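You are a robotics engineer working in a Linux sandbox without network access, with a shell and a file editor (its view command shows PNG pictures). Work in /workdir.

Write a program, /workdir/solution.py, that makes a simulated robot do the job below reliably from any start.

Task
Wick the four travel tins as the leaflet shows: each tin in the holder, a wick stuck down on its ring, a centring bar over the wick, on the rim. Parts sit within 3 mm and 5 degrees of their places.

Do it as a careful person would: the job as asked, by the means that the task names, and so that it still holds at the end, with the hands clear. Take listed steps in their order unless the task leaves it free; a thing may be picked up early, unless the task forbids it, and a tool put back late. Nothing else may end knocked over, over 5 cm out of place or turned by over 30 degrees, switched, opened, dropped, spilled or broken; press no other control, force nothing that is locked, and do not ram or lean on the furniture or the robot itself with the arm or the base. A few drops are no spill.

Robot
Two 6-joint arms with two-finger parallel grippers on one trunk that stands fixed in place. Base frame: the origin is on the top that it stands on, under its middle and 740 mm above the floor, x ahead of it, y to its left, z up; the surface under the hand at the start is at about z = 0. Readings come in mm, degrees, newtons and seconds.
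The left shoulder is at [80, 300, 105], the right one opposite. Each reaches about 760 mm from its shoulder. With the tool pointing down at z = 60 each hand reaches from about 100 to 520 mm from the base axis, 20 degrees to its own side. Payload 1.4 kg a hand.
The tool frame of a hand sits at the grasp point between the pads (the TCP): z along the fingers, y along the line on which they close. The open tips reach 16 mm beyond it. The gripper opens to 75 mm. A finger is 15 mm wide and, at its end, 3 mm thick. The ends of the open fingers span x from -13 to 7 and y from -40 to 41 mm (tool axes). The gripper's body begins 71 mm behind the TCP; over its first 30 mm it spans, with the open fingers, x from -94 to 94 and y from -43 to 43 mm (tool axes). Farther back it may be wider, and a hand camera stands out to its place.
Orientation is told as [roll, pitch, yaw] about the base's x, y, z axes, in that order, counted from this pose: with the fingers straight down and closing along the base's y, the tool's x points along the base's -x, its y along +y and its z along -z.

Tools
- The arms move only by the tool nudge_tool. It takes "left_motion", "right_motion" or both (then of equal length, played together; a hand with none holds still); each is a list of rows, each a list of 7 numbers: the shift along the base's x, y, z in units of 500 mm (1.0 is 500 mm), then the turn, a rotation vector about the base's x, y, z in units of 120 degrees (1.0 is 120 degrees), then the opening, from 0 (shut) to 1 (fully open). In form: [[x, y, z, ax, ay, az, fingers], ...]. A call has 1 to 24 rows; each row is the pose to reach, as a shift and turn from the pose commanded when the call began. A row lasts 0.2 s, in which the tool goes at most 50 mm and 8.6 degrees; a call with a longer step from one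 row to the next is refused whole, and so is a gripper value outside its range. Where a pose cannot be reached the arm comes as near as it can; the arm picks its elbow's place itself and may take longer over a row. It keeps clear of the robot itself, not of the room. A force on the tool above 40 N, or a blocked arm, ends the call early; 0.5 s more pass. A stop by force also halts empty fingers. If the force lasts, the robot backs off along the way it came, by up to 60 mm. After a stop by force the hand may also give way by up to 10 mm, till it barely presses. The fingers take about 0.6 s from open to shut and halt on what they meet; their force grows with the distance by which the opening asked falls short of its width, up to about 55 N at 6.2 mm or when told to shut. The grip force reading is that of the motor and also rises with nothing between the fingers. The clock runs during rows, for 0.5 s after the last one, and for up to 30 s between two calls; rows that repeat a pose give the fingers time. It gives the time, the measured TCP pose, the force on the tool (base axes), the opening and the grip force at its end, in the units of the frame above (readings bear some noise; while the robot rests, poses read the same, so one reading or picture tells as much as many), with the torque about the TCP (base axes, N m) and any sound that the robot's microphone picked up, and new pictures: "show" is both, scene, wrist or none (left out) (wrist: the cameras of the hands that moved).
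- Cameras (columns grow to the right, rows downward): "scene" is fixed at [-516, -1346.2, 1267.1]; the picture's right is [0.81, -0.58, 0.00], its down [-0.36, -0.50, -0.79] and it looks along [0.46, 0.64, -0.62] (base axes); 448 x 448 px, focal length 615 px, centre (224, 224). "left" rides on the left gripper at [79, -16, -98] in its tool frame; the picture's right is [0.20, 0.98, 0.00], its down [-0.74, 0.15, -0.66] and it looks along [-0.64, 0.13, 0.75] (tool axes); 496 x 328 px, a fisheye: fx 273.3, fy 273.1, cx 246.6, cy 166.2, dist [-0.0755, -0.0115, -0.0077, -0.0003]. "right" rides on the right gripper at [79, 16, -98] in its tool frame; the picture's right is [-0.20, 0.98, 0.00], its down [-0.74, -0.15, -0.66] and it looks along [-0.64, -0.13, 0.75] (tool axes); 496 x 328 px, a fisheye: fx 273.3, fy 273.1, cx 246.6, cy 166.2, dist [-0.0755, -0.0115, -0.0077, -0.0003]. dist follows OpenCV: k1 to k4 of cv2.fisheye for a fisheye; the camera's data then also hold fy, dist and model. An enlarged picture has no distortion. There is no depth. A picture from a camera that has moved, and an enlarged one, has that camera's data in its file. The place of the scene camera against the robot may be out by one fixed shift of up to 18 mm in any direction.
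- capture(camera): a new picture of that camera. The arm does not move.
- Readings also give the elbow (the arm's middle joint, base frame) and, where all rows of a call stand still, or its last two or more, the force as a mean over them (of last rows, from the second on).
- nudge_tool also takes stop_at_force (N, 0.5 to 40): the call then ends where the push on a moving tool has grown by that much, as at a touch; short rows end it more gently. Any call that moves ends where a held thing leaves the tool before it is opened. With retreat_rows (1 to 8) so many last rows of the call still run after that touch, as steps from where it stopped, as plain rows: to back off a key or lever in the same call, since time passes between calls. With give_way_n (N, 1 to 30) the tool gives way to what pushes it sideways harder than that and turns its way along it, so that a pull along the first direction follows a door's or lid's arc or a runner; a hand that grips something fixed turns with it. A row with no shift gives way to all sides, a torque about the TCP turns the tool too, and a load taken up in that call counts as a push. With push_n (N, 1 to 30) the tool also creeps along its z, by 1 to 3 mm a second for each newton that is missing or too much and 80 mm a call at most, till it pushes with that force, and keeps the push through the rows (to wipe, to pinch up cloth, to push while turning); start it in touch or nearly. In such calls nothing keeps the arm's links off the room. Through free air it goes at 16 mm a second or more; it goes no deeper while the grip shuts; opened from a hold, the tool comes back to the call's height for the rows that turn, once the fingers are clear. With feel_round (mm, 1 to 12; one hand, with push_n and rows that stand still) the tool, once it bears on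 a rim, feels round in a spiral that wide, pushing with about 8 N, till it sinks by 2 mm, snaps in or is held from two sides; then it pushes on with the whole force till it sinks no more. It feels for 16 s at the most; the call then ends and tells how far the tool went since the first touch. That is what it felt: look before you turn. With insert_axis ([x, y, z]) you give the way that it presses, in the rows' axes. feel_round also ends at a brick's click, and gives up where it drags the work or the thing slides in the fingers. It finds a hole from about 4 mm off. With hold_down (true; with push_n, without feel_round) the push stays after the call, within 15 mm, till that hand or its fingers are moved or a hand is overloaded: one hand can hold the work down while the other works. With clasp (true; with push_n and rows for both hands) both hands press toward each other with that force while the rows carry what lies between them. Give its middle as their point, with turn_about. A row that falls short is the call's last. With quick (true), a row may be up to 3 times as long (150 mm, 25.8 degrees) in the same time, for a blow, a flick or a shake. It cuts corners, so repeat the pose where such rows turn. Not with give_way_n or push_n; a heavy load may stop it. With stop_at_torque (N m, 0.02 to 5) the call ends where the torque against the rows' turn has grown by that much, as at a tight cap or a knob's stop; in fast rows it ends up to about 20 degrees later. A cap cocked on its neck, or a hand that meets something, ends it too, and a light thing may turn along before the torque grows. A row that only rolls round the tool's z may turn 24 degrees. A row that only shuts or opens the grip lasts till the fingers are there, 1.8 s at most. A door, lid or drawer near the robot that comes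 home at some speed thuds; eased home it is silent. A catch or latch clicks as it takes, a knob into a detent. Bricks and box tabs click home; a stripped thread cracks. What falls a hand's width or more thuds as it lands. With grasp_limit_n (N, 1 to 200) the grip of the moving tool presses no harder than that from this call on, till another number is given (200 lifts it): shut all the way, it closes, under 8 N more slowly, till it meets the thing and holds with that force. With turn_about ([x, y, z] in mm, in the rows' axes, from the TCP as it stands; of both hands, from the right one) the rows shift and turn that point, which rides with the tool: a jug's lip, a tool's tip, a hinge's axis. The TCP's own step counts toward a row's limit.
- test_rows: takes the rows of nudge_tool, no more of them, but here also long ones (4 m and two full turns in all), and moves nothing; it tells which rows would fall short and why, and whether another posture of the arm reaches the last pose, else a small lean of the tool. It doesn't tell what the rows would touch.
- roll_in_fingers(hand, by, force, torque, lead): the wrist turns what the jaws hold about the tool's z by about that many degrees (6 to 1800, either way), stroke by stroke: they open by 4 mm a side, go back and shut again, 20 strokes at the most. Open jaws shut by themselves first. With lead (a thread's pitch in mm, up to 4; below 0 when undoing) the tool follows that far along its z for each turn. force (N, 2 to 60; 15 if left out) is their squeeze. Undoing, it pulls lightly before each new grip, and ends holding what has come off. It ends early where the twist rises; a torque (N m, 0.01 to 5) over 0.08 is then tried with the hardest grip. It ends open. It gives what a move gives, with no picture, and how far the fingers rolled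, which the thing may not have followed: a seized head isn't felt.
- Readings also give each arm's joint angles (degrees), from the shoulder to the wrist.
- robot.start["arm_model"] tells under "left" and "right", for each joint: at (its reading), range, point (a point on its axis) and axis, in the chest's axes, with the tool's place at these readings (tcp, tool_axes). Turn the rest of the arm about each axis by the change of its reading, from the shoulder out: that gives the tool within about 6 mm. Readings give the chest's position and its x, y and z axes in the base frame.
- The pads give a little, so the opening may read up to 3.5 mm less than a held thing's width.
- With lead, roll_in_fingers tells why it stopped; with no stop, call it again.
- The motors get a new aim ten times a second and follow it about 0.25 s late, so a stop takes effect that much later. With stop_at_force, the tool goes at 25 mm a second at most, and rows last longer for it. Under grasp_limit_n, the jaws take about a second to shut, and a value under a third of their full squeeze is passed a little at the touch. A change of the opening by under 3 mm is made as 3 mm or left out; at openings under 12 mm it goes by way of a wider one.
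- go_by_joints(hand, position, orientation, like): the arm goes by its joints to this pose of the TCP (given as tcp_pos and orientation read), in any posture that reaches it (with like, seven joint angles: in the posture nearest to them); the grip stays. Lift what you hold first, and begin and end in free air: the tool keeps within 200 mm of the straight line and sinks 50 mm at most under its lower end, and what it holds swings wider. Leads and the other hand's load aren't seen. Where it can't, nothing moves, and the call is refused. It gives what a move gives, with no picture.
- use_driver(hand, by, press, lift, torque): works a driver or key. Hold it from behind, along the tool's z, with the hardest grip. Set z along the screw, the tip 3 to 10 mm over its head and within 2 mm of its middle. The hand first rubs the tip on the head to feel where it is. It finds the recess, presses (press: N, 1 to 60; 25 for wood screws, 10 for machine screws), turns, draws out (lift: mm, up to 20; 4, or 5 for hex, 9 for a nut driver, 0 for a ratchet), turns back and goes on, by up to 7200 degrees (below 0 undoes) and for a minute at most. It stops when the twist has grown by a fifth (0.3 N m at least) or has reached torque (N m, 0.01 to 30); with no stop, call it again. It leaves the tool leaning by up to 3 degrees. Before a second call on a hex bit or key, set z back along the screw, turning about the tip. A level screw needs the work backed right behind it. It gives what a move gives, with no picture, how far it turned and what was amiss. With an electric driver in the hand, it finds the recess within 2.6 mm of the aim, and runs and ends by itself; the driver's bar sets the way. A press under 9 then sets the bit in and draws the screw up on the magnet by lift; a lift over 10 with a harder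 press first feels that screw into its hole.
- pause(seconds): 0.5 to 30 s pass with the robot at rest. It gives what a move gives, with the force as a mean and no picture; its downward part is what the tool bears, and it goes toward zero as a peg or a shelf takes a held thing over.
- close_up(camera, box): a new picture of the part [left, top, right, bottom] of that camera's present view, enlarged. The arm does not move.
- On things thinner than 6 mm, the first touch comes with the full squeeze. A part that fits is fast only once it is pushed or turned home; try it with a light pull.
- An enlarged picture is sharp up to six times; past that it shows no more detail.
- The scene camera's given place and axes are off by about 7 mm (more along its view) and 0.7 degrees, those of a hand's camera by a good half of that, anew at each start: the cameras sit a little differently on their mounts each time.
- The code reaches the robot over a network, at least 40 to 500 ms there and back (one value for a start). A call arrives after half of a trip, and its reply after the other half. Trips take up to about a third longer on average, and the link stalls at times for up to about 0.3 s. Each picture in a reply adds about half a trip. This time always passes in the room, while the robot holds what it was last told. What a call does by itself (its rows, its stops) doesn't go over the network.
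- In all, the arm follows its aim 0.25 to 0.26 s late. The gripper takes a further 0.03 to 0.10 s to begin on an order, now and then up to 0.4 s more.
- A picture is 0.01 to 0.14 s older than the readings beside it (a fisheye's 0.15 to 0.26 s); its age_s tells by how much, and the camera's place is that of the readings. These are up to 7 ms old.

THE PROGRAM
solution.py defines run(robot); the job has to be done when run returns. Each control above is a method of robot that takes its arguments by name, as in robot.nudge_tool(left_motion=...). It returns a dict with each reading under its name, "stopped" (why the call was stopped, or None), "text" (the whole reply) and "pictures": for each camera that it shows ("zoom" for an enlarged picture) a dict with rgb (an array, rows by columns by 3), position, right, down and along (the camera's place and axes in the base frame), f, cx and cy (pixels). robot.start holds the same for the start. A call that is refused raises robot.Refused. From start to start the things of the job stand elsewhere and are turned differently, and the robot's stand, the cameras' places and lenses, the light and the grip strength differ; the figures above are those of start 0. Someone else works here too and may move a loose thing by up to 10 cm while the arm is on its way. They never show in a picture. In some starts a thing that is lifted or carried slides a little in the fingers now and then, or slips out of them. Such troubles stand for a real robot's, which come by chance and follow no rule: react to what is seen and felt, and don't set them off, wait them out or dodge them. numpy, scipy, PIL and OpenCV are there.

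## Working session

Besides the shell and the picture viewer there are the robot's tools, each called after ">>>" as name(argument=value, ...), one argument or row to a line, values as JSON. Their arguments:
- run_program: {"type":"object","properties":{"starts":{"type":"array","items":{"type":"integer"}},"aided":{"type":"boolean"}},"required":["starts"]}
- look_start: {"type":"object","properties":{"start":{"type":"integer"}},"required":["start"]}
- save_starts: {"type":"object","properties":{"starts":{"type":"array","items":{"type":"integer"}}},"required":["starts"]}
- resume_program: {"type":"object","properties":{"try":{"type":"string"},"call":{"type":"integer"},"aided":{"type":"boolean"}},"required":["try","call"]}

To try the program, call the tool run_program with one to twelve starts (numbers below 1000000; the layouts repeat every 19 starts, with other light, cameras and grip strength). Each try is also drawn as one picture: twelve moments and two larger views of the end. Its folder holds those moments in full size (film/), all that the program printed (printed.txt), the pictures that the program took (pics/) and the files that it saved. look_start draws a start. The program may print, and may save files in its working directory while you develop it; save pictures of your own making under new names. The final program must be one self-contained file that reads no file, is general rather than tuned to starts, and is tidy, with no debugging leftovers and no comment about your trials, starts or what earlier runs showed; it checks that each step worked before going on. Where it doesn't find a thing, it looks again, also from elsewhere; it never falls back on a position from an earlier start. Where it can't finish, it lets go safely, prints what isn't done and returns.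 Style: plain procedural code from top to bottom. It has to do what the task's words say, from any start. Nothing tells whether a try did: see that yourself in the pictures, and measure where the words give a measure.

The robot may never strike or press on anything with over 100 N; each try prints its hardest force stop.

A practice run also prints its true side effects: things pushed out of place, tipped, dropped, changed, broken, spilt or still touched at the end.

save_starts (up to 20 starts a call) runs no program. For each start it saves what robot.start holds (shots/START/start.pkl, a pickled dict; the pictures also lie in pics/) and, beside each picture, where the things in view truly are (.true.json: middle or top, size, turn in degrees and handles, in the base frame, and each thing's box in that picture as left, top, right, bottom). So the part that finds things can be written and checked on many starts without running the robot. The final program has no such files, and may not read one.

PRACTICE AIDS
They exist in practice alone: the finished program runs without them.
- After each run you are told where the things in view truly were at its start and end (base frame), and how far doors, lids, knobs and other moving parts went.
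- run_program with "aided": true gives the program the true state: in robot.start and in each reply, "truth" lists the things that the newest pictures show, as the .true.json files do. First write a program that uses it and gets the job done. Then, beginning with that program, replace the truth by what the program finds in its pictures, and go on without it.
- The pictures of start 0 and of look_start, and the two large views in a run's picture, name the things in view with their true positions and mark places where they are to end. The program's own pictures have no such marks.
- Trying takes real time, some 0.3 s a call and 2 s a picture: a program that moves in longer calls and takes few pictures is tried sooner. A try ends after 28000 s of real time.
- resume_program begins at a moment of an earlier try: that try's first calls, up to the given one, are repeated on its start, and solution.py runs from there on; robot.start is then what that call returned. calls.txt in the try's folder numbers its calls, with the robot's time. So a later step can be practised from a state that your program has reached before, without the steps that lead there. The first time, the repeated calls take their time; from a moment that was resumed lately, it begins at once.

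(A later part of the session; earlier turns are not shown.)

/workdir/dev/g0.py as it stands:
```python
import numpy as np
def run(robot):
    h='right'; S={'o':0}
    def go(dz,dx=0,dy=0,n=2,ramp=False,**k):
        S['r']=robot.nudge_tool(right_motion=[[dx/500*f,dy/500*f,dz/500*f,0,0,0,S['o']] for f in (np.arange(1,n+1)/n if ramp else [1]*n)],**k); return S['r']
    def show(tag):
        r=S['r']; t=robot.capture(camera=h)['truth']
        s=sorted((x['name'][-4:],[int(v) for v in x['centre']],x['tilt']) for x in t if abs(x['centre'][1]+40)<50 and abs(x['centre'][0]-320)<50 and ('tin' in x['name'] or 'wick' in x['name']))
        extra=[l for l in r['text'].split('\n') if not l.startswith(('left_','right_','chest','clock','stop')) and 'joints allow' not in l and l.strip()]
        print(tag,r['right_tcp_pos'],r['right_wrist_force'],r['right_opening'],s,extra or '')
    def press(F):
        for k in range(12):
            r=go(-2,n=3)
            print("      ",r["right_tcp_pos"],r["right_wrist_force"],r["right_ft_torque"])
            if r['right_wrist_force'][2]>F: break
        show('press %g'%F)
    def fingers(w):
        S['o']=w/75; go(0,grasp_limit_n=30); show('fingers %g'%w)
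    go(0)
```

```bash
cd /workdir/dev; cat > g2.py <<'E'
    def tip():
        fingers(24); S['o']=1; go(0); 
        go(44-S['r']['right_tcp_pos'][2],n=8,ramp=True); S['o']=0; go(0,grasp_limit_n=15); show('tin held')
        go(30,n=10,ramp=True); go(40,n=8,ramp=True); show('lifted')
        w=np.radians(48.6); ax=np.array([-np.sin(w),np.cos(w),0])
        for k in range(2):
            S['r']=robot.nudge_tool(right_motion=[[0,0,0,*(ax*-20/120*f),0] for f in np.arange(1,9)/8]); show('tipped')
E
(cat g0.py g2.py; echo "    go(0,0.5,1.5); press(7); tip()") > ../solution.py
```

```text
(no output)
```

>>> resume_program(
  try="023_start125",
  call=260,
  aided=true,
)

```text
start 125: the program ran to its end; ended at 378 s after 20 calls; force stops 0; side effects: wt tin3 is still touched; picture: runs/034_start125/film.png
truly, at the start (base frame, mm): travel tin middle [136.0, 73.0, 19.0], turned -114.0 degrees; tabbed wick middle [470.0, -57.0, 51.0], turned 79.0 degrees; centring bar middle [339.0, -458.0, 11.0], turned 171.0 degrees; travel tin middle [557.0, 113.0, 19.0], turned -158.0 degrees; tabbed wick middle [461.0, -104.0, 51.0], turned 79.0 degrees; centring bar middle [222.0, -436.0, 11.0], turned -151.0 degrees; travel tin middle [360.0, 175.0, 19.0], turned -170.0 degrees; tabbed wick middle [451.0, -151.0, 51.0], turned 79.0 degrees; centring bar middle [434.0, -312.0, 11.0], turned 33.0 degrees; travel tin middle [240.0, 57.0, 19.0], turned 56.0 degrees; tabbed wick middle [442.0, -198.0, 51.0], turned 79.0 degrees; centring bar middle [364.0, -579.0, 11.0], turned 78.0 degrees; wick plate middle [451.0, -127.0, 3.0], turned -101.0 degrees; leaflet middle [619.0, -175.0, 133.0], turned -90.0 degrees; wick spool middle [630.0, 325.0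, 40.0], turned 90.0 degrees; lid carton middle [630.0, -655.0, 40.0], turned -97.0 degrees
truly, at the end (base frame, mm): travel tin middle [320.0, -219.0, 25.0], turned 173.0 degrees; tabbed wick middle [313.0, -47.0, 122.0], turned 71.0 degrees; travel tin middle [320.0, -129.0, 25.0], turned -172.0 degrees; centring bar middle [222.0, -436.0, 11.0], turned -151.0 degrees; travel tin middle [325.0, -32.0, 99.0], turned 158.0 degrees; travel tin middle [320.0, -311.0, 25.0], turned -47.0 degrees; tabbed wick middle [321.0, -129.0, 55.0], turned 64.0 degrees; centring bar middle [364.0, -579.0, 11.0], turned 78.0 degrees; wick plate middle [450.0, -126.0, 3.0], turned -101.0 degrees; leaflet middle [619.0, -175.0, 133.0], turned -90.0 degrees; mould tube middle [340.0, 810.0, 45.0], turned 90.0 degrees; mould tube middle [340.0, 880.0, 45.0], turned 90.0 degrees; mould tube middle [408.0, 845.0, 45.0], turned 90.0 degrees
       [322.1, -38.9, 78.0] [0.3, -1.0, 0.5] [0.0, 0.01, -0.02]
       [322.0, -39.4, 76.0] [-0.1, -0.3, 0.6] [0.0, 0.01, -0.02]
       [322.2, -39.5, 75.2] [0.6, 0.9, 5.6] [-0.04, 0.04, 0.01]
       [322.4, -39.7, 74.9] [0.2, 0.3, 9.4] [-0.05, 0.11, 0.03]
press 7 [322.4, -39.7, 74.9] [0.2, 0.3, 9.4] 1.6 [(' tin', [319, -40, 25], 0), ('wick', [320, -40, 55], 0)] 
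fingers 24 [321.8, -40.1, 72.5] [-1.3, -0.3, 0.8] 23.7 [(' tin', [320, -40, 25], 0), ('wick', [321, -40, 55], 0)] 
tin held [321.6, -39.1, 43.8] [0.7, 0.0, 0.0] 57.3 [(' tin', [320, -40, 25], 0), ('wick', [321, -41, 55], 0)] 
lifted [322.5, -38.7, 113.2] [0.3, -0.3, -0.3] 57.3 [(' tin', [320, -39, 94], 0), ('wick', [321, -40, 124], 0)] 
tipped [321.7, -39.4, 112.8] [0.5, 1.1, -0.6] 57.3 [(' tin', [322, -35, 95], 20), ('wick', [316, -43, 123], 20)] 
tipped [321.1, -39.8, 113.3] [0.7, 0.5, 0.0] 57.3 [(' tin', [325, -32, 99], 40), ('wick', [313, -47, 122], 40)]
```

```bash
cd /workdir/dev; cat > g1.py <<'E'
    def lean(n):
        fingers(24)
        w=np.radians(48.6); side=np.array([-np.sin(w),np.cos(w)]); p=np.array(S['r']['right_tcp_pos'])
        go(12,n=3,ramp=True); go(0,*(side*8),n=3,ramp=True)
        for k in range(n): go(0,*(side*3.5),n=3,ramp=True); show('lean %d'%k)
        go(0,*(p-S['r']['right_tcp_pos'])[:2],n=10,ramp=True); show('back')
E
(cat g0.py g1.py g2.py; echo "    go(0,0.5,1.5); press(7); lean(2); tip()") > ../solution.py
```

```text
(no output)
```

>>> resume_program(
  try="023_start125",
  call=260,
  aided=true,
)

```text
start 125: the program ran to its end; ended at 388 s after 30 calls; force stops 0; side effects: wt tin3 is still touched; picture: runs/035_start125/film.png
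truly, at the start (base frame, mm): travel tin middle [136.0, 73.0, 19.0], turned -114.0 degrees; tabbed wick middle [470.0, -57.0, 51.0], turned 79.0 degrees; centring bar middle [339.0, -458.0, 11.0], turned 171.0 degrees; travel tin middle [557.0, 113.0, 19.0], turned -158.0 degrees; tabbed wick middle [461.0, -104.0, 51.0], turned 79.0 degrees; centring bar middle [222.0, -436.0, 11.0], turned -151.0 degrees; travel tin middle [360.0, 175.0, 19.0], turned -170.0 degrees; tabbed wick middle [451.0, -151.0, 51.0], turned 79.0 degrees; centring bar middle [434.0, -312.0, 11.0], turned 33.0 degrees; travel tin middle [240.0, 57.0, 19.0], turned 56.0 degrees; tabbed wick middle [442.0, -198.0, 51.0], turned 79.0 degrees; centring bar middle [364.0, -579.0, 11.0], turned 78.0 degrees; wick plate middle [451.0, -127.0, 3.0], turned -101.0 degrees; leaflet middle [619.0, -175.0, 133.0], turned -90.0 degrees; wick spool middle [630.0, 325.0, 40.0], turned 90.0 degrees; lid carton middle [630.0, -655.0, 40.0], turned -97.0 degrees
truly, at the end (base frame, mm): travel tin middle [320.0, -219.0, 25.0], turned 173.0 degrees; tabbed wick middle [301.0, -62.0, 98.0], turned 138.0 degrees; travel tin middle [320.0, -129.0, 25.0], turned -172.0 degrees; centring bar middle [222.0, -436.0, 11.0], turned -151.0 degrees; travel tin middle [325.0, -33.0, 97.0], turned 158.0 degrees; travel tin middle [320.0, -311.0, 25.0], turned -47.0 degrees; tabbed wick middle [321.0, -129.0, 55.0], turned 64.0 degrees; centring bar middle [364.0, -579.0, 11.0], turned 78.0 degrees; wick plate middle [450.0, -126.0, 3.0], turned -101.0 degrees; leaflet middle [619.0, -175.0, 133.0], turned -90.0 degrees; mould tube middle [340.0, 810.0, 45.0], turned 90.0 degrees; mould tube middle [340.0, 880.0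, 45.0], turned 90.0 degrees; mould tube middle [408.0, 845.0, 45.0], turned 90.0 degrees
       [322.1, -38.9, 78.0] [0.3, -1.0, 0.5] [0.0, 0.01, -0.02]
       [322.0, -39.4, 76.0] [-0.1, -0.3, 0.6] [0.0, 0.01, -0.02]
       [322.2, -39.5, 75.2] [0.6, 0.9, 5.6] [-0.04, 0.04, 0.01]
       [322.4, -39.7, 74.9] [0.2, 0.3, 9.4] [-0.05, 0.11, 0.03]
press 7 [322.4, -39.7, 74.9] [0.2, 0.3, 9.4] 1.6 [(' tin', [319, -40, 25], 0), ('wick', [320, -40, 55], 0)] 
fingers 24 [321.8, -40.1, 72.5] [-1.3, -0.3, 0.8] 23.7 [(' tin', [320, -40, 25], 0), ('wick', [321, -40, 55], 0)] 
lean 0 [312.8, -31.5, 83.0] [0.7, -0.3, 0.9] 23.7 [(' tin', [319, -40, 25], 0), ('wick', [319, -39, 55], 2)] 
lean 1 [309.9, -29.7, 82.3] [0.9, -1.1, -0.2] 23.7 [(' tin', [319, -40, 25], 0), ('wick', [317, -38, 56], 5)] 
back [323.0, -39.0, 83.7] [-0.9, -0.5, -0.3] 23.7 [(' tin', [319, -40, 25], 0), ('wick', [320, -40, 55], 0)] 
fingers 24 [323.0, -39.0, 83.7] [-1.0, -0.1, -0.4] 23.7 [(' tin', [319, -40, 25], 0), ('wick', [320, -40, 55], 0)] 
tin held [322.8, -39.6, 43.8] [0.2, 0.2, 0.3] 57.3 [(' tin', [320, -40, 25], 0), ('wick', [321, -41, 55], 0)] 
lifted [322.8, -39.1, 111.8] [0.3, 0.5, -0.7] 57.3 [(' tin', [320, -40, 93], 0), ('wick', [322, -41, 123], 0)] 
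tipped [322.4, -40.0, 112.5] [1.3, 1.6, -0.2] 57.3 [(' tin', [322, -36, 95], 19), ('wick', [299, -63, 109], 58)] 
tipped [322.5, -41.0, 112.0] [0.3, 0.1, 0.6] 57.3 [(' tin', [325, -33, 97], 39), ('wick', [301, -62, 98], 78)]
```

```bash
cd /workdir/dev; (cat g0.py g1.py g2.py; echo "    go(0,0.5,1.5); press(7); go(4); go(6); show('up'); press(7); tip()") > ../solution.py
```

```text
(no output)
```

>>> resume_program(
  try="023_start125",
  call=260,
  aided=true,
)

```text
start 125: the program ran to its end; ended at 387 s after 29 calls; force stops 0; side effects: wt tin3 is still touched; picture: runs/036_start125/film.png
truly, at the start (base frame, mm): travel tin middle [136.0, 73.0, 19.0], turned -114.0 degrees; tabbed wick middle [470.0, -57.0, 51.0], turned 79.0 degrees; centring bar middle [339.0, -458.0, 11.0], turned 171.0 degrees; travel tin middle [557.0, 113.0, 19.0], turned -158.0 degrees; tabbed wick middle [461.0, -104.0, 51.0], turned 79.0 degrees; centring bar middle [222.0, -436.0, 11.0], turned -151.0 degrees; travel tin middle [360.0, 175.0, 19.0], turned -170.0 degrees; tabbed wick middle [451.0, -151.0, 51.0], turned 79.0 degrees; centring bar middle [434.0, -312.0, 11.0], turned 33.0 degrees; travel tin middle [240.0, 57.0, 19.0], turned 56.0 degrees; tabbed wick middle [442.0, -198.0, 51.0], turned 79.0 degrees; centring bar middle [364.0, -579.0, 11.0], turned 78.0 degrees; wick plate middle [451.0, -127.0, 3.0], turned -101.0 degrees; leaflet middle [619.0, -175.0, 133.0], turned -90.0 degrees; wick spool middle [630.0, 325.0, 40.0], turned 90.0 degrees; lid carton middle [630.0, -655.0, 40.0], turned -97.0 degrees
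truly, at the end (base frame, mm): travel tin middle [320.0, -219.0, 25.0], turned 173.0 degrees; tabbed wick middle [313.0, -47.0, 122.0], turned 71.0 degrees; travel tin middle [320.0, -129.0, 25.0], turned -172.0 degrees; centring bar middle [222.0, -436.0, 11.0], turned -151.0 degrees; travel tin middle [325.0, -32.0, 99.0], turned 158.0 degrees; travel tin middle [320.0, -311.0, 25.0], turned -47.0 degrees; tabbed wick middle [321.0, -129.0, 55.0], turned 64.0 degrees; centring bar middle [364.0, -579.0, 11.0], turned 78.0 degrees; wick plate middle [450.0, -126.0, 3.0], turned -101.0 degrees; leaflet middle [619.0, -175.0, 133.0], turned -90.0 degrees; mould tube middle [340.0, 810.0, 45.0], turned 90.0 degrees; mould tube middle [340.0, 880.0, 45.0], turned 90.0 degrees; mould tube middle [408.0, 845.0, 45.0], turned 90.0 degrees
       [322.1, -38.9, 78.0] [0.3, -1.0, 0.5] [0.0, 0.01, -0.02]
       [322.0, -39.4, 76.0] [-0.1, -0.3, 0.6] [0.0, 0.01, -0.02]
       [322.2, -39.5, 75.2] [0.6, 0.9, 5.6] [-0.04, 0.04, 0.01]
       [322.4, -39.7, 74.9] [0.2, 0.3, 9.4] [-0.05, 0.11, 0.03]
press 7 [322.4, -39.7, 74.9] [0.2, 0.3, 9.4] 1.6 [(' tin', [319, -40, 25], 0), ('wick', [320, -40, 55], 0)] 
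up [323.4, -39.1, 80.7] [1.1, -0.4, -1.2] 1.6 [(' tin', [320, -40, 25], 0), ('wick', [321, -40, 59], 1)] 
       [323.1, -39.1, 79.6] [-0.2, 0.7, 0.1] [0.01, -0.01, 0.02]
       [322.3, -38.8, 77.8] [0.1, -0.1, 0.2] [-0.03, -0.04, -0.02]
       [322.2, -39.3, 76.2] [-0.4, -0.1, 0.6] [-0.01, -0.01, -0.01]
       [321.9, -39.5, 75.5] [0.6, 0.6, 5.5] [-0.02, 0.03, 0.0]
       [322.1, -39.7, 75.2] [0.4, 0.4, 9.4] [-0.04, 0.13, -0.01]
press 7 [322.1, -39.7, 75.2] [0.4, 0.4, 9.4] 1.6 [(' tin', [320, -39, 25], 0), ('wick', [320, -40, 55], 0)] 
fingers 24 [321.4, -40.0, 72.6] [-0.7, -0.6, -0.2] 23.7 [(' tin', [320, -39, 25], 0), ('wick', [320, -41, 55], 0)] 
tin held [321.6, -39.2, 43.8] [0.8, -0.2, 0.9] 57.2 [(' tin', [320, -40, 25], 0), ('wick', [321, -41, 55], 0)] 
lifted [321.7, -38.3, 113.0] [-0.5, -0.9, -0.7] 57.2 [(' tin', [320, -38, 94], 0), ('wick', [320, -40, 124], 0)] 
tipped [321.1, -40.0, 112.5] [0.6, 1.4, 0.6] 57.2 [(' tin', [321, -35, 95], 20), ('wick', [315, -44, 123], 20)] 
tipped [321.1, -39.7, 113.3] [0.4, 0.3, 0.4] 57.2 [(' tin', [325, -32, 99], 40), ('wick', [313, -47, 122], 40)]
```

```bash
cd /workdir/dev; sed -i 's/^            print("      ".*$//' g0.py; (cat g0.py g1.py g2.py; echo "    go(0,0.5,1.5); press(7); lean(1); tip()") > ../solution.py
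```

```text
(no output)
```

>>> resume_program(
  try="023_start125",
  call=260,
  aided=true,
)

```text
start 125: the program ran to its end; ended at 386 s after 28 calls; force stops 0; side effects: wt tin3 is still touched; picture: runs/037_start125/film.png
truly, at the start (base frame, mm): travel tin middle [136.0, 73.0, 19.0], turned -114.0 degrees; tabbed wick middle [470.0, -57.0, 51.0], turned 79.0 degrees; centring bar middle [339.0, -458.0, 11.0], turned 171.0 degrees; travel tin middle [557.0, 113.0, 19.0], turned -158.0 degrees; tabbed wick middle [461.0, -104.0, 51.0], turned 79.0 degrees; centring bar middle [222.0, -436.0, 11.0], turned -151.0 degrees; travel tin middle [360.0, 175.0, 19.0], turned -170.0 degrees; tabbed wick middle [451.0, -151.0, 51.0], turned 79.0 degrees; centring bar middle [434.0, -312.0, 11.0], turned 33.0 degrees; travel tin middle [240.0, 57.0, 19.0], turned 56.0 degrees; tabbed wick middle [442.0, -198.0, 51.0], turned 79.0 degrees; centring bar middle [364.0, -579.0, 11.0], turned 78.0 degrees; wick plate middle [451.0, -127.0, 3.0], turned -101.0 degrees; leaflet middle [619.0, -175.0, 133.0], turned -90.0 degrees; wick spool middle [630.0, 325.0, 40.0], turned 90.0 degrees; lid carton middle [630.0, -655.0, 40.0], turned -97.0 degrees
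truly, at the end (base frame, mm): travel tin middle [320.0, -219.0, 25.0], turned 173.0 degrees; tabbed wick middle [301.0, -61.0, 99.0], turned 136.0 degrees; travel tin middle [320.0, -129.0, 25.0], turned -172.0 degrees; centring bar middle [222.0, -436.0, 11.0], turned -151.0 degrees; travel tin middle [325.0, -32.0, 98.0], turned 158.0 degrees; travel tin middle [320.0, -311.0, 25.0], turned -47.0 degrees; tabbed wick middle [321.0, -129.0, 55.0], turned 64.0 degrees; centring bar middle [364.0, -579.0, 11.0], turned 78.0 degrees; wick plate middle [450.0, -126.0, 3.0], turned -101.0 degrees; leaflet middle [619.0, -175.0, 133.0], turned -90.0 degrees; mould tube middle [340.0, 810.0, 45.0], turned 90.0 degrees; mould tube middle [340.0, 880.0, 45.0], turned 90.0 degrees; mould tube middle [408.0, 845.0, 45.0], turned 90.0 degrees
press 7 [322.4, -39.7, 74.9] [0.2, 0.3, 9.4] 1.6 [(' tin', [319, -40, 25], 0), ('wick', [320, -40, 55], 0)] 
fingers 24 [321.8, -40.1, 72.5] [-1.3, -0.3, 0.8] 23.7 [(' tin', [320, -40, 25], 0), ('wick', [321, -40, 55], 0)] 
lean 0 [312.8, -31.5, 83.0] [0.7, -0.3, 0.9] 23.7 [(' tin', [319, -40, 25], 0), ('wick', [319, -39, 55], 2)] 
back [321.5, -40.4, 82.8] [-0.3, 0.3, 0.5] 23.7 [(' tin', [319, -40, 25], 0), ('wick', [320, -40, 55], 0)] 
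fingers 24 [321.5, -40.4, 82.7] [0.3, 0.8, 0.3] 23.7 [(' tin', [319, -40, 25], 0), ('wick', [320, -40, 55], 0)] 
tin held [322.0, -40.8, 44.5] [1.1, 0.3, 2.6] 57.3 [(' tin', [320, -41, 25], 0), ('wick', [321, -42, 55], 0)] 
lifted [322.0, -39.8, 112.3] [-0.1, -0.4, -1.2] 57.3 [(' tin', [320, -40, 93], 0), ('wick', [321, -41, 123], 0)] 
tipped [322.1, -41.0, 113.4] [0.5, 2.0, 0.0] 57.3 [(' tin', [323, -36, 95], 20), ('wick', [299, -63, 109], 58)] 
tipped [321.6, -40.6, 113.0] [1.2, 1.4, -0.4] 57.3 [(' tin', [325, -32, 98], 39), ('wick', [301, -61, 99], 78)]
```

```bash
cd /workdir/dev; (cat g0.py g1.py g2.py; echo "    go(0,0.5,1.5); press(20); robot.pause(seconds=6); fingers(24); robot.pause(seconds=30); go(75-S['r']['right_tcp_pos'][2]-2); lean(2); tip()") > ../solution.py
```

```text
(no output)
```

>>> resume_program(
  try="023_start125",
  call=260,
  aided=true,
)

```text
start 125: the program ran to its end; ended at 433 s after 39 calls; force stops 0; side effects: wt tin3 is still touched; picture: runs/038_start125/film.png
truly, at the start (base frame, mm): travel tin middle [136.0, 73.0, 19.0], turned -114.0 degrees; tabbed wick middle [470.0, -57.0, 51.0], turned 79.0 degrees; centring bar middle [339.0, -458.0, 11.0], turned 171.0 degrees; travel tin middle [557.0, 113.0, 19.0], turned -158.0 degrees; tabbed wick middle [461.0, -104.0, 51.0], turned 79.0 degrees; centring bar middle [222.0, -436.0, 11.0], turned -151.0 degrees; travel tin middle [360.0, 175.0, 19.0], turned -170.0 degrees; tabbed wick middle [451.0, -151.0, 51.0], turned 79.0 degrees; centring bar middle [434.0, -312.0, 11.0], turned 33.0 degrees; travel tin middle [240.0, 57.0, 19.0], turned 56.0 degrees; tabbed wick middle [442.0, -198.0, 51.0], turned 79.0 degrees; centring bar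 middle [364.0, -579.0, 11.0], turned 78.0 degrees; wick plate middle [451.0, -127.0, 3.0], turned -101.0 degrees; leaflet middle [619.0, -175.0, 133.0], turned -90.0 degrees; wick spool middle [630.0, 325.0, 40.0], turned 90.0 degrees; lid carton middle [630.0, -655.0, 40.0], turned -97.0 degrees
truly, at the end (base frame, mm): travel tin middle [320.0, -219.0, 25.0], turned 173.0 degrees; tabbed wick middle [299.0, -60.0, 100.0], turned 122.0 degrees; travel tin middle [320.0, -129.0, 25.0], turned -172.0 degrees; centring bar middle [222.0, -436.0, 11.0], turned -151.0 degrees; travel tin middle [324.0, -31.0, 99.0], turned 158.0 degrees; travel tin middle [320.0, -311.0, 25.0], turned -47.0 degrees; tabbed wick middle [321.0, -129.0, 55.0], turned 64.0 degrees; centring bar middle [364.0, -579.0, 11.0], turned 78.0 degrees; wick plate middle [450.0, -126.0, 3.0], turned -101.0 degrees; leaflet middle [619.0, -175.0, 133.0], turned -90.0 degrees; mould tube middle [340.0, 810.0, 45.0], turned 90.0 degrees; mould tube middle [340.0, 880.0, 45.0], turned 90.0 degrees; mould tube middle [408.0, 845.0, 45.0], turned 90.0 degrees
press 20 [322.8, -39.2, 73.4] [-1.5, -2.5, 21.9] 1.7 [(' tin', [320, -39, 25], 0), ('wick', [321, -40, 55], 0)] 
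fingers 24 [321.1, -39.8, 63.7] [0.2, 0.5, -0.1] 23.7 [(' tin', [320, -39, 25], 0), ('wick', [321, -40, 55], 0)] 
fingers 24 [321.9, -38.3, 71.9] [-0.6, 0.4, 0.5] 23.7 [(' tin', [320, -39, 25], 0), ('wick', [321, -40, 55], 0)] 
lean 0 [312.5, -31.6, 83.4] [1.2, 1.3, 0.3] 23.7 [(' tin', [320, -39, 25], 0), ('wick', [320, -39, 55], 2)] 
lean 1 [310.8, -29.3, 84.2] [1.3, 1.1, -0.2] 23.7 [(' tin', [320, -39, 25], 0), ('wick', [318, -37, 56], 5)] 
back [322.1, -38.5, 84.3] [-0.7, -0.9, 0.2] 23.7 [(' tin', [320, -39, 25], 0), ('wick', [321, -40, 55], 0)] 
fingers 24 [322.1, -38.5, 84.3] [-0.9, 0.5, -1.6] 23.7 [(' tin', [320, -39, 25], 0), ('wick', [321, -40, 55], 0)] 
tin held [321.8, -38.7, 44.2] [-1.0, 0.7, 0.4] 57.2 [(' tin', [320, -39, 25], 1), ('wick', [320, -40, 55], 1)] 
lifted [322.1, -37.7, 113.4] [-0.8, -0.5, -2.0] 57.2 [(' tin', [320, -38, 95], 1), ('wick', [320, -39, 125], 1)] 
tipped [321.0, -38.5, 113.2] [0.1, 1.3, -0.3] 57.2 [(' tin', [321, -34, 95], 19), ('wick', [298, -61, 110], 57)] 
tipped [321.1, -38.9, 112.9] [0.1, 0.8, 1.1] 57.2 [(' tin', [324, -31, 98], 39), ('wick', [299, -60, 100], 77)]
```

```bash
cd /workdir/dev; ls; wc -l p*.py; cat build.sh build_final.sh build_hook.sh
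```

```text
Tscene4.npy
build.sh
build_final.sh
build_hook.sh
c1.py
c10.py
c11.py
c12.py
c13.py
c14.py
c15.py
c16.py
c17.py
c18.py
c19.py
c2.py
c20.py
c21.py
c22.py
c23.py
c24.py
c25.py
c3.py
c4.py
c5.py
c6.py
c7.py
c8.py
c9.py
cal.pkl
chk159.png
chk_027_start154.png
chk_027_start159.png
comp_10_left.npy
comp_10_right.npy
comp_1_left.npy
comp_1_right.npy
comp_4_left.npy
comp_4_right.npy
dbg.py
e1.py
e2.py
e3.py
ed.py
explib.py
f1.py
f10.py
f11.py
f12.py
f13.py
f2.py
f3.py
f4.py
f5.py
f6.py
f7.py
f8.py
f9.py
g0.py
g1.py
g2.py
geo.py
hook.py
hook_data.py
hook_knock.py
kin.py
kinpart.py
m.png
m1.py
m2.py
m3.py
m4.py
m5.py
m6.py
m7.py
m8.py
m9.py
mont.py
off.py
old
p1_base.py
p2_edges.py
p3_find.py
p4_measure.py
p4_tumbled.py
p5_plan.py
p6_steps.py
r1.py
r2.py
rec.sh
show.py
su.py
sub.py
tr.py
truth.py
unused.py
v1
v2
v3
v4
v5
v6
v7
w1.py
x0.py
x1.py
x2.py
  422 p1_base.py
  219 p2_edges.py
  116 p3_find.py
  115 p4_measure.py
  214 p4_tumbled.py
  319 p5_plan.py
  548 p6_steps.py
 1953 total
cd /workdir/dev; cat p[0-9]_*.py dbg.py > ../solution.py; python3 -c "import ast;ast.parse(open('../solution.py').read())"; python3 -m pyflakes ../solution.py 2>/dev/null | grep -v redefinition
cd /workdir/dev; cat p[0-9]_*.py | grep -v '^ *note(' > ../solution.py; python3 -c "import ast;ast.parse(open('../solution.py').read())"; python3 -m pyflakes ../solution.py
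cd /workdir/dev; (cat p[0-9]_*.py dbg.py; sed "s/CH_TIN/$1/;s/CH_WICK/$2/;s/CH_BAR/$3/;s/MAXDROPS/$4/" hook.py; [ -n "$5" ] && cat $5) > ../solution.py; python3 -c "import ast;ast.parse(open('../solution.py').read())"
```

```bash
cd /workdir/dev; cat p1_base.py
```

```text
"""Wick four travel tins: tins into the holder, wicks stuck down on the rings, centring bars over the wicks.

The hand cameras find the parts and guide every taking and placing. The holder's edges serve to learn by how much
the arms' readings are off. Each part is looked at after it is placed, and taken again if it is off or was lost.
"""
from itertools import combinations, product

import cv2
import numpy as np
from scipy.ndimage import distance_transform_edt, gaussian_filter, map_coordinates
from scipy.optimize import linear_sum_assignment
from scipy.spatial.transform import Rotation

# Sizes of the parts, in mm.
HOLDER_TOP, POCKET_FLOOR, POCKET_RADIUS, POCKET_PITCH = 16.0, 6.0, 29.6, 90.0
TIN_RADIUS, TIN_HEIGHT, TIN_FLOOR, RING_INSIDE, RING_OUTSIDE = 29.25, 37.6, 4.0, 8.6, 10.05
WICK_LENGTH, WICK_RADIUS, TAB_RADIUS, TAB_TOP, PLATE_TOP = 90.0, 1.45, 7.7, 2.0, 6.0
BAR_HEIGHT, HUB_RADIUS, HOLE_RADIUS, ARM_LENGTH, ARM_HALF_WIDTH, ARM_TOP, LIP_DEPTH = 22.0, 9.0, 2.4, 35.5, 7.0, 9.0, 6.0

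HANDS = ("left", "right")
JOINTS = [0, 1, 3, 4, 5, 6]
TOOL_DOWN = np.diag([-1.0, 1.0, -1.0])
FINGERTIP = (6.0, 39.0, 14.6)

WORLD = {}
ARMS = {}


class Setback(Exception):
    """A step did not work out."""


# ---------------------------------------------------------------- geometry

def turn(vector):
    """Rotation matrix of a rotation vector in degrees."""
    return Rotation.from_rotvec(vector, degrees=True).as_matrix()


def turn_vector(matrix):
    return Rotation.from_matrix(matrix).as_rotvec(degrees=True)


def frame(position=(0, 0, 0), rotation=None):
    pose = np.eye(4)
    pose[:3, 3] = position
    if rotation is not None:
        pose[:3, :3] = rotation
    return pose


def inverse(pose):
    return frame(-pose[:3, :3].T @ pose[:3, 3], pose[:3, :3].T)


def apply(pose, points):
    return np.asarray(points, float) @ pose[:3, :3].T + pose[:3, 3]


def nudged(pose, change):
    """The pose shifted by change[:3] and turned about its own origin by change[3:6]."""
    return frame(pose[:3, 3] + change[:3], turn(change[3:6]) @ pose[:3, :3])


def shifted(pose, shift):
    return frame(pose[:3, 3] + shift, pose[:3, :3])


def difference(pose, other):
    """The change that leads from other to pose."""
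    return np.r_[pose[:3, 3] - other[:3, 3], turn_vector(pose[:3, :3] @ other[:3, :3].T)]


def upright(pose, height):
    return frame([*pose[:2, 3], height], turn([0, 0, bearing(pose[:, 0])]))


def tool_pose(position, heading, tilt):
    """Fingers down, closing across the heading, their tips swung towards it by tilt."""
    return frame(position, turn([0, 0, heading]) @ turn([0, -tilt, 0]) @ TOOL_DOWN)


def wrap(angle, period=360.0):
    return (angle + period / 2) % period - period / 2


def bearing(vector):
    return np.degrees(np.arctan2(vector[1], vector[0]))


def unit(vector):
    return vector / (np.linalg.norm(vector, axis=-1, keepdims=True) + 1e-12)


def squared_up(matrix):
    left, _, right = np.linalg.svd(matrix)
    return left @ right


# ---------------------------------------------------------------- the arms

def set_up_arm(hand):
    start = WORLD["robot"].start
    model = start["arm_model"][hand]
    chest = np.array(start["chest position"])
    side = 1.0 if hand == "right" else -1.0
    mount = squared_up([[-0.203 * side, -0.7385, -0.643], [0.9792, -0.153 * side, -0.1332 * side], [0, -0.6567, 0.7542]])
    points = np.array(model["point"])[JOINTS] + chest
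    ARMS[hand] = {
        "at": np.array(model["at"])[JOINTS],
        "range": np.array(model["range"])[JOINTS],
        "points": points,
        "axes": unit(np.array(model["axis"])[JOINTS]),
        "tool": frame(model["tcp"] + chest, squared_up(np.array(model["tool_axes"]).T)),
        "base": points[0, :2],
        "nominal mount": frame([79, 16.3 * side, -98], mount),
        "mount": frame([79, 16.3 * side, -98], mount),
        "errors": USUAL_ERRORS,
        "spread": np.diag(ERROR_SIZES ** 2),
        "views": [],
        "tried": {kind: [] for kind in KINDS},
        "opening": 1.0,
        "held": None,
        "parked": False,
    }


def forward(hand, angles):
    """Tool poses, joint axes and joint points for rows of joint angles."""
    arm = ARMS[hand]
    angles = np.atleast_2d(angles)
    poses = np.tile(np.eye(4), (len(angles), 1, 1))
    axes, points = [], []
    for axis, point, change in zip(arm["axes"], arm["points"], (angles - arm["at"]).T):
        axes.append(poses[:, :3, :3] @ axis)
        points.append(poses[:, :3, :3] @ point + poses[:, :3, 3])
        step = np.tile(np.eye(4), (len(angles), 1, 1))
        step[:, :3, :3] = turn(change[:, None] * axis)
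        step[:, :3, 3] = point - step[:, :3, :3] @ point
        poses = poses @ step
    return poses @ arm["tool"], np.stack(axes, 1), np.stack(points, 1)


def joint_angles(hand, poses):
    """Joint angles for tool poses, and whether they reach them."""
    arm = ARMS[hand]
    poses = np.asarray(poses).reshape(-1, 4, 4)
    wrist = poses[:, :3, 3] + poses[:, :3, :3] @ [-44, 0, -166]
    around = np.degrees(np.arctan2(wrist[:, 1] - arm["base"][1], wrist[:, 0] - arm["base"][0]))
    heading = np.degrees(np.arctan2(-poses[:, 0, 1], poses[:, 1, 1]))
    angles = np.tile([0.0, 20, 90, 60, 90, 0], (len(poses), 1))
    angles[:, 0] = around * arm["axes"][0, 2]
    angles[:, 5] = wrap(heading - around) * np.sign(arm["axes"][0, 2]) * -1
    for _ in range(14):
        reached, axes, points = forward(hand, angles)
        twist = np.radians(turn_vector(poses[:, :3, :3] @ reached[:, :3, :3].transpose(0, 2, 1)))
        miss = np.c_[poses[:, :3, 3] - reached[:, :3, 3], 200 * twist]
        rates = np.concatenate([np.cross(axes, reached[:, None, :3, 3] - points), 200 * axes], 2)
        step = np.degrees(np.linalg.solve(rates @ rates.transpose(0, 2, 1) + 20 * np.eye(6), rates @ miss[..., None])[..., 0])
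        angles += step / np.maximum(1, np.abs(step).max(1, keepdims=True) / 25)
        angles[:, 2] = np.maximum(angles[:, 2], 12)
    return angles, np.linalg.norm(miss, axis=1) < 1


def read_pose(hand):
    now = WORLD["now"]
    rotation = Rotation.from_euler("xyz", now[hand + "_orientation"], degrees=True).as_matrix()
    return frame(now[hand + "_tcp_pos"], rotation @ TOOL_DOWN)


def read_angles(hand):
    return np.array(WORLD["now"][hand + "_joint angles"])[JOINTS]


# The readings' errors: six joint offsets, three joints' sag, the arm's place and the camera's.
ERROR_SIZES = np.array([1.0, 1.0, 1.0, 3.0, 2.5, 4.0, 0.15, 0.25, 0.4,
                        20.0, 20.0, 3.0, 0.1, 0.15, 2.5, 4.0, 4.0, 4.0, 0.25, 0.25, 0.25])
USUAL_ERRORS = np.r_[np.zeros(6), 0.05, 0.1, 0.4, np.zeros(12)]
VIEW_SCATTER = np.array([0.7, 0.7, 0.5, 0.12, 0.12, 0.15])


def joint_offsets(hand, angles, errors):
    """By how much the joints truly stand off their readings."""
    poses, axes, points = forward(hand, angles)
    weights = [(points[:, 1] + points[:, 2]) / 2, (points[:, 2] + points[:, 3]) / 2, points[:, 4],
               poses[:, :3, 3] + poses[:, :3, :3] @ [-40, 0, -120]]
    offsets = np.tile(errors[:6], (len(poses), 1))
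    for joint in (1, 2, 3):
        for centre, mass in list(zip(weights, (1.2, 1.0, 0.6, 0.8)))[joint - 1:]:
            moment = np.cross(centre - points[:, joint], [0, 0, -0.00981 * mass])
            offsets[:, joint] += errors[5 + joint] * (moment * axes[:, joint]).sum(1)
    return offsets


def base_shift(hand, errors):
    base = frame([*ARMS[hand]["base"], 0])
    return nudged(base, errors[9:15]) @ inverse(base)


def correction(hand, angles, errors):
    """The transforms that take the read tool pose to the true one, for rows of joint angles."""
    return true_poses(hand, angles, errors) @ np.linalg.inv(forward(hand, angles)[0])


def camera_mount(hand, errors):
    return nudged(ARMS[hand]["nominal mount"], errors[15:21])


def true_pose(hand):
    return correction(hand, read_angles(hand), ARMS[hand]["errors"])[0] @ read_pose(hand)


def true_poses(hand, angles, errors):
    return base_shift(hand, errors) @ forward(hand, angles + joint_offsets(hand, angles, errors))[0]


def base_of(hand):
    return apply(base_shift(hand, ARMS[hand]["errors"]), [*ARMS[hand]["base"], 0])


def posture(hand, poses):
    """Joint readings for true tool poses, and for each the degrees left to the nearest joint limit."""
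    arm = ARMS[hand]
    angles, reached = joint_angles(hand, inverse(base_shift(hand, arm["errors"])) @ poses)
    angles -= joint_offsets(hand, angles, arm["errors"])
    margin = np.minimum(angles - arm["range"][:, 0], arm["range"][:, 1] - angles)
    margin[:, 2] = np.minimum(margin[:, 2], (angles[:, 2] - 28) / 2)
    return angles, np.where(reached, margin.min(1), -30)


def reading_for(hand, pose):
    """What the tool's pose has to read for the tool to be at this true pose."""
    return inverse(correction(hand, posture(hand, pose)[0], ARMS[hand]["errors"])[0]) @ pose


def model_cameras(hand, views, errors):
    angles = np.array([view["angles"] for view in views])
    return correction(hand, angles, errors) @ np.array([view["read"] for view in views]) @ camera_mount(hand, errors)


def camera_rates(hand, views):
    """The modelled camera poses of the views, and how they change with each of the errors."""
    errors = ARMS[hand]["errors"]
    cameras = model_cameras(hand, views, errors)
    rates = np.zeros((len(views), 6, len(errors)))
    for k in range(len(errors)):
        moved = model_cameras(hand, views, errors + 0.01 * np.eye(len(errors))[k])
        rates[:, :3, k] = (moved[:, :3, 3] - cameras[:, :3, 3]) / 0.01
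        rates[:, 3:, k] = turn_vector(moved[:, :3, :3] @ cameras[:, :3, :3].transpose(0, 2, 1)) / 0.01
    return cameras, rates


def calibrate(hand):
    """Fit the arm's errors to all views in which the holder told where the camera was."""
    arm = ARMS[hand]
    for _ in range(3):
        normal = np.diag(ERROR_SIZES ** -2.0)
        pull = normal @ (USUAL_ERRORS - arm["errors"])
        if arm["views"]:
            for view, camera, rates in zip(arm["views"], *camera_rates(hand, arm["views"])):
                weight = np.linalg.inv(view["spread"] + np.diag(VIEW_SCATTER ** 2))
                miss = difference(view["camera"], camera)
                weight = weight / (1 + (miss @ weight @ miss / 30 if view.get("used") else 0))
                normal += rates.T @ weight @ rates
                pull += rates.T @ weight @ miss
                view["used"] = True
        if "tips" in arm:
            def tip_places(errors):
                return apply(inverse(camera_mount(hand, errors)), fingertips()).ravel()
            rates = np.array([tip_places(arm["errors"] + step) - tip_places(arm["errors"] - step)
                              for step in 0.01 * np.eye(len(pull))]).T / 0.02
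            normal += rates.T @ rates / 0.1
            pull += rates.T @ (arm["tips"].ravel() - tip_places(arm["errors"])) / 0.1
        arm["spread"] = np.linalg.inv(normal)
        arm["errors"] = arm["errors"] + arm["spread"] @ pull
    arm["mount"] = camera_mount(hand, arm["errors"])


def fingertips():
    return np.array([FINGERTIP, FINGERTIP]) * [[1, -1, 1], [1, 1, 1]]


def call(name, **arguments):
    """Use one of the robot's controls and keep its readings."""
    robot = WORLD["robot"]
    try:
        reply = getattr(robot, name)(**arguments)
    except robot.Refused as refusal:
        raise Setback(f"{name} was refused ({refusal})") from refusal
    if "left_tcp_pos" in reply:
        WORLD["now"] = reply
    return reply


def play(hand, readings, **options):
    """One call that takes the tool's reading through these poses, from the one it has."""
    here = read_pose(hand)
    readings = [*between(here, readings[0], 48, 8.4)[:-1], *readings][:24]
    rows = [[*(change[:3] / 500), *(change[3:] / 120), ARMS[hand]["opening"]]
            for change in (difference(reading, here) for reading in readings)]
    reply = call("nudge_tool", **{hand + "_motion": np.round(rows, 6).tolist()}, **options)
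    held = ARMS[hand]["held"]
    if held:
        before, held["pose"] = held["pose"], true_pose(hand) @ held["grip"]
        if not grips(hand, held):
            back = (before - held["pose"])[:3, 3]
            held["pose"] = upright(shifted(held["pose"], back * min(0.5, 60 / (np.linalg.norm(back) + 1))), 0)
            ARMS[hand]["held"] = None
            for bar in (thing for thing in WORLD["things"] if thing["kind"] == "bar" and thing["pocket"] is not None):
                bar["astray"] |= np.linalg.norm((bar["pose"] - held["pose"])[:2, 3]) < 160
            raise Setback(f"the {held['kind']} slipped out of the fingers")
    if reply["stopped"] and "stop_at_force" not in options:
        raise Setback(f"the {hand} hand was stopped on its way")
    return reply


def grips(hand, thing):
    """Whether the fingers stand as far apart as they do on such a thing."""
    least, most = KINDS[thing["kind"]]["width"]
    return (0.4 if thing["fallen"] else least) < WORLD["now"][hand + "_opening"] < most


def between(start, goal, step, angle=7):
    """Poses on the straight way to the goal, at most step mm and angle degrees apart."""
    change = difference(goal, start)
    count = int(max(1, np.ceil(np.linalg.norm(change[:3]) / step), np.ceil(np.linalg.norm(change[3:]) / angle)))
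    return [nudged(start, change * (k + 1) / count) for k in range(count)]


def follow(hand, readings, **options):
    while True:
        reply = play(hand, readings[:14], **options)
        readings = readings[14:]
        if reply["stopped"] or not len(readings):
            return reply


def move(hand, goal, step=30, **options):
    """Go straight to a true pose."""
    return follow(hand, between(read_pose(hand), reading_for(hand, goal), step), **options)


def settle(hand, goal, within=0.8):
    """Go to a true pose, and make up for what the soft joints fall short."""
    for _ in range(4):
        miss = difference(goal, true_pose(hand))
        if np.linalg.norm(miss * [1, 1, 0.4, 1, 1, 0.6]) < within:
            return
        move(hand, goal)


def set_fingers(hand, width, **options):
    if ARMS[hand]["opening"] != width / 75:
        ARMS[hand]["opening"] = width / 75
        play(hand, [read_pose(hand)] * 2, **options)


# ---------------------------------------------------------------- pictures

def pixels(view, points):
    """Where points given in the camera's frame lie in the picture."""
    x, y, z = np.moveaxis(np.asarray(points, float), -1, 0)
    if view.get("model") == "fisheye":
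        radius = np.hypot(x, y) + 1e-9
        angle = np.minimum(np.arctan2(radius, z), 1.3)
        scale = angle * np.polyval([*view["dist"][::-1], 1], angle ** 2) / radius
    else:
        scale = 1 / np.maximum(z, 1e-3)
    return np.stack([view["cx"] + view["f"] * scale * x, view["cy"] + view.get("fy", view["f"]) * scale * y], -1)


def project(view, points):
    return pixels(view, apply(inverse(view["camera"]), points))


def rays(view, places):
    """Unit directions in the camera's frame through places of the picture."""
    flat = (np.asarray(places, float) - [view["cx"], view["cy"]]) / [view["f"], view.get("fy", view["f"])]
    if view.get("model") != "fisheye":
        return unit(np.concatenate([flat, np.ones_like(flat[..., :1])], -1))
    bent = angle = np.linalg.norm(flat, axis=-1, keepdims=True)
    for _ in range(8):
        angle = np.minimum(bent / np.polyval([*view["dist"][::-1], 1], angle ** 2), 1.3)
    return np.concatenate([np.sin(angle) * unit(flat), np.cos(angle)], -1)


def on_level(view, places, height):
    """The points at this height that the places of the picture show."""
    camera = view["camera"]
    ways = rays(view, places) @ camera[:3, :3].T
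    return camera[:3, 3] + ways * (height - camera[2, 3]) / np.minimum(ways[..., 2:], -0.02)


def sample(image, places):
    return map_coordinates(image, [places[..., 1] - 0.5, places[..., 0] - 0.5], order=1, mode="nearest")


def in_picture(view, places, border=0):
    height, width = view["rgb"].shape[:2]
    return ((places > border) & (places < [width - border, height - border])).all(-1)


def as_view(hand, picture):
    view = dict(picture, hand=hand, angles=read_angles(hand), read=read_pose(hand), opening=WORLD["now"][hand + "_opening"])
    view["camera"] = true_pose(hand) @ ARMS[hand]["mount"]
    view["image"] = gaussian_filter(picture["rgb"].astype(np.float32), (0.6, 0.6, 0))
    return view


def look(hand):
    return as_view(hand, call("capture", camera=hand)["pictures"][hand])


def look_closer(hand, points, border=8):
    """An enlarged picture that holds these points."""
    lens = WORLD["robot"].start["pictures"][hand]
    size = np.array(lens["rgb"].shape[1::-1])
    places = pixels(lens, apply(inverse(true_pose(hand) @ ARMS[hand]["mount"]), points))
    half = np.clip(np.ptp(places, axis=0).max() / 2 + border, 42, size[1] / 2 - 1)
    middle = np.clip((places.min(0) + places.max(0)) / 2, half, size - half)
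    corners = [int(value) for value in np.r_[middle - half, middle + half]]
    return as_view(hand, call("close_up", camera=hand, box=corners)["pictures"]["zoom"])
```

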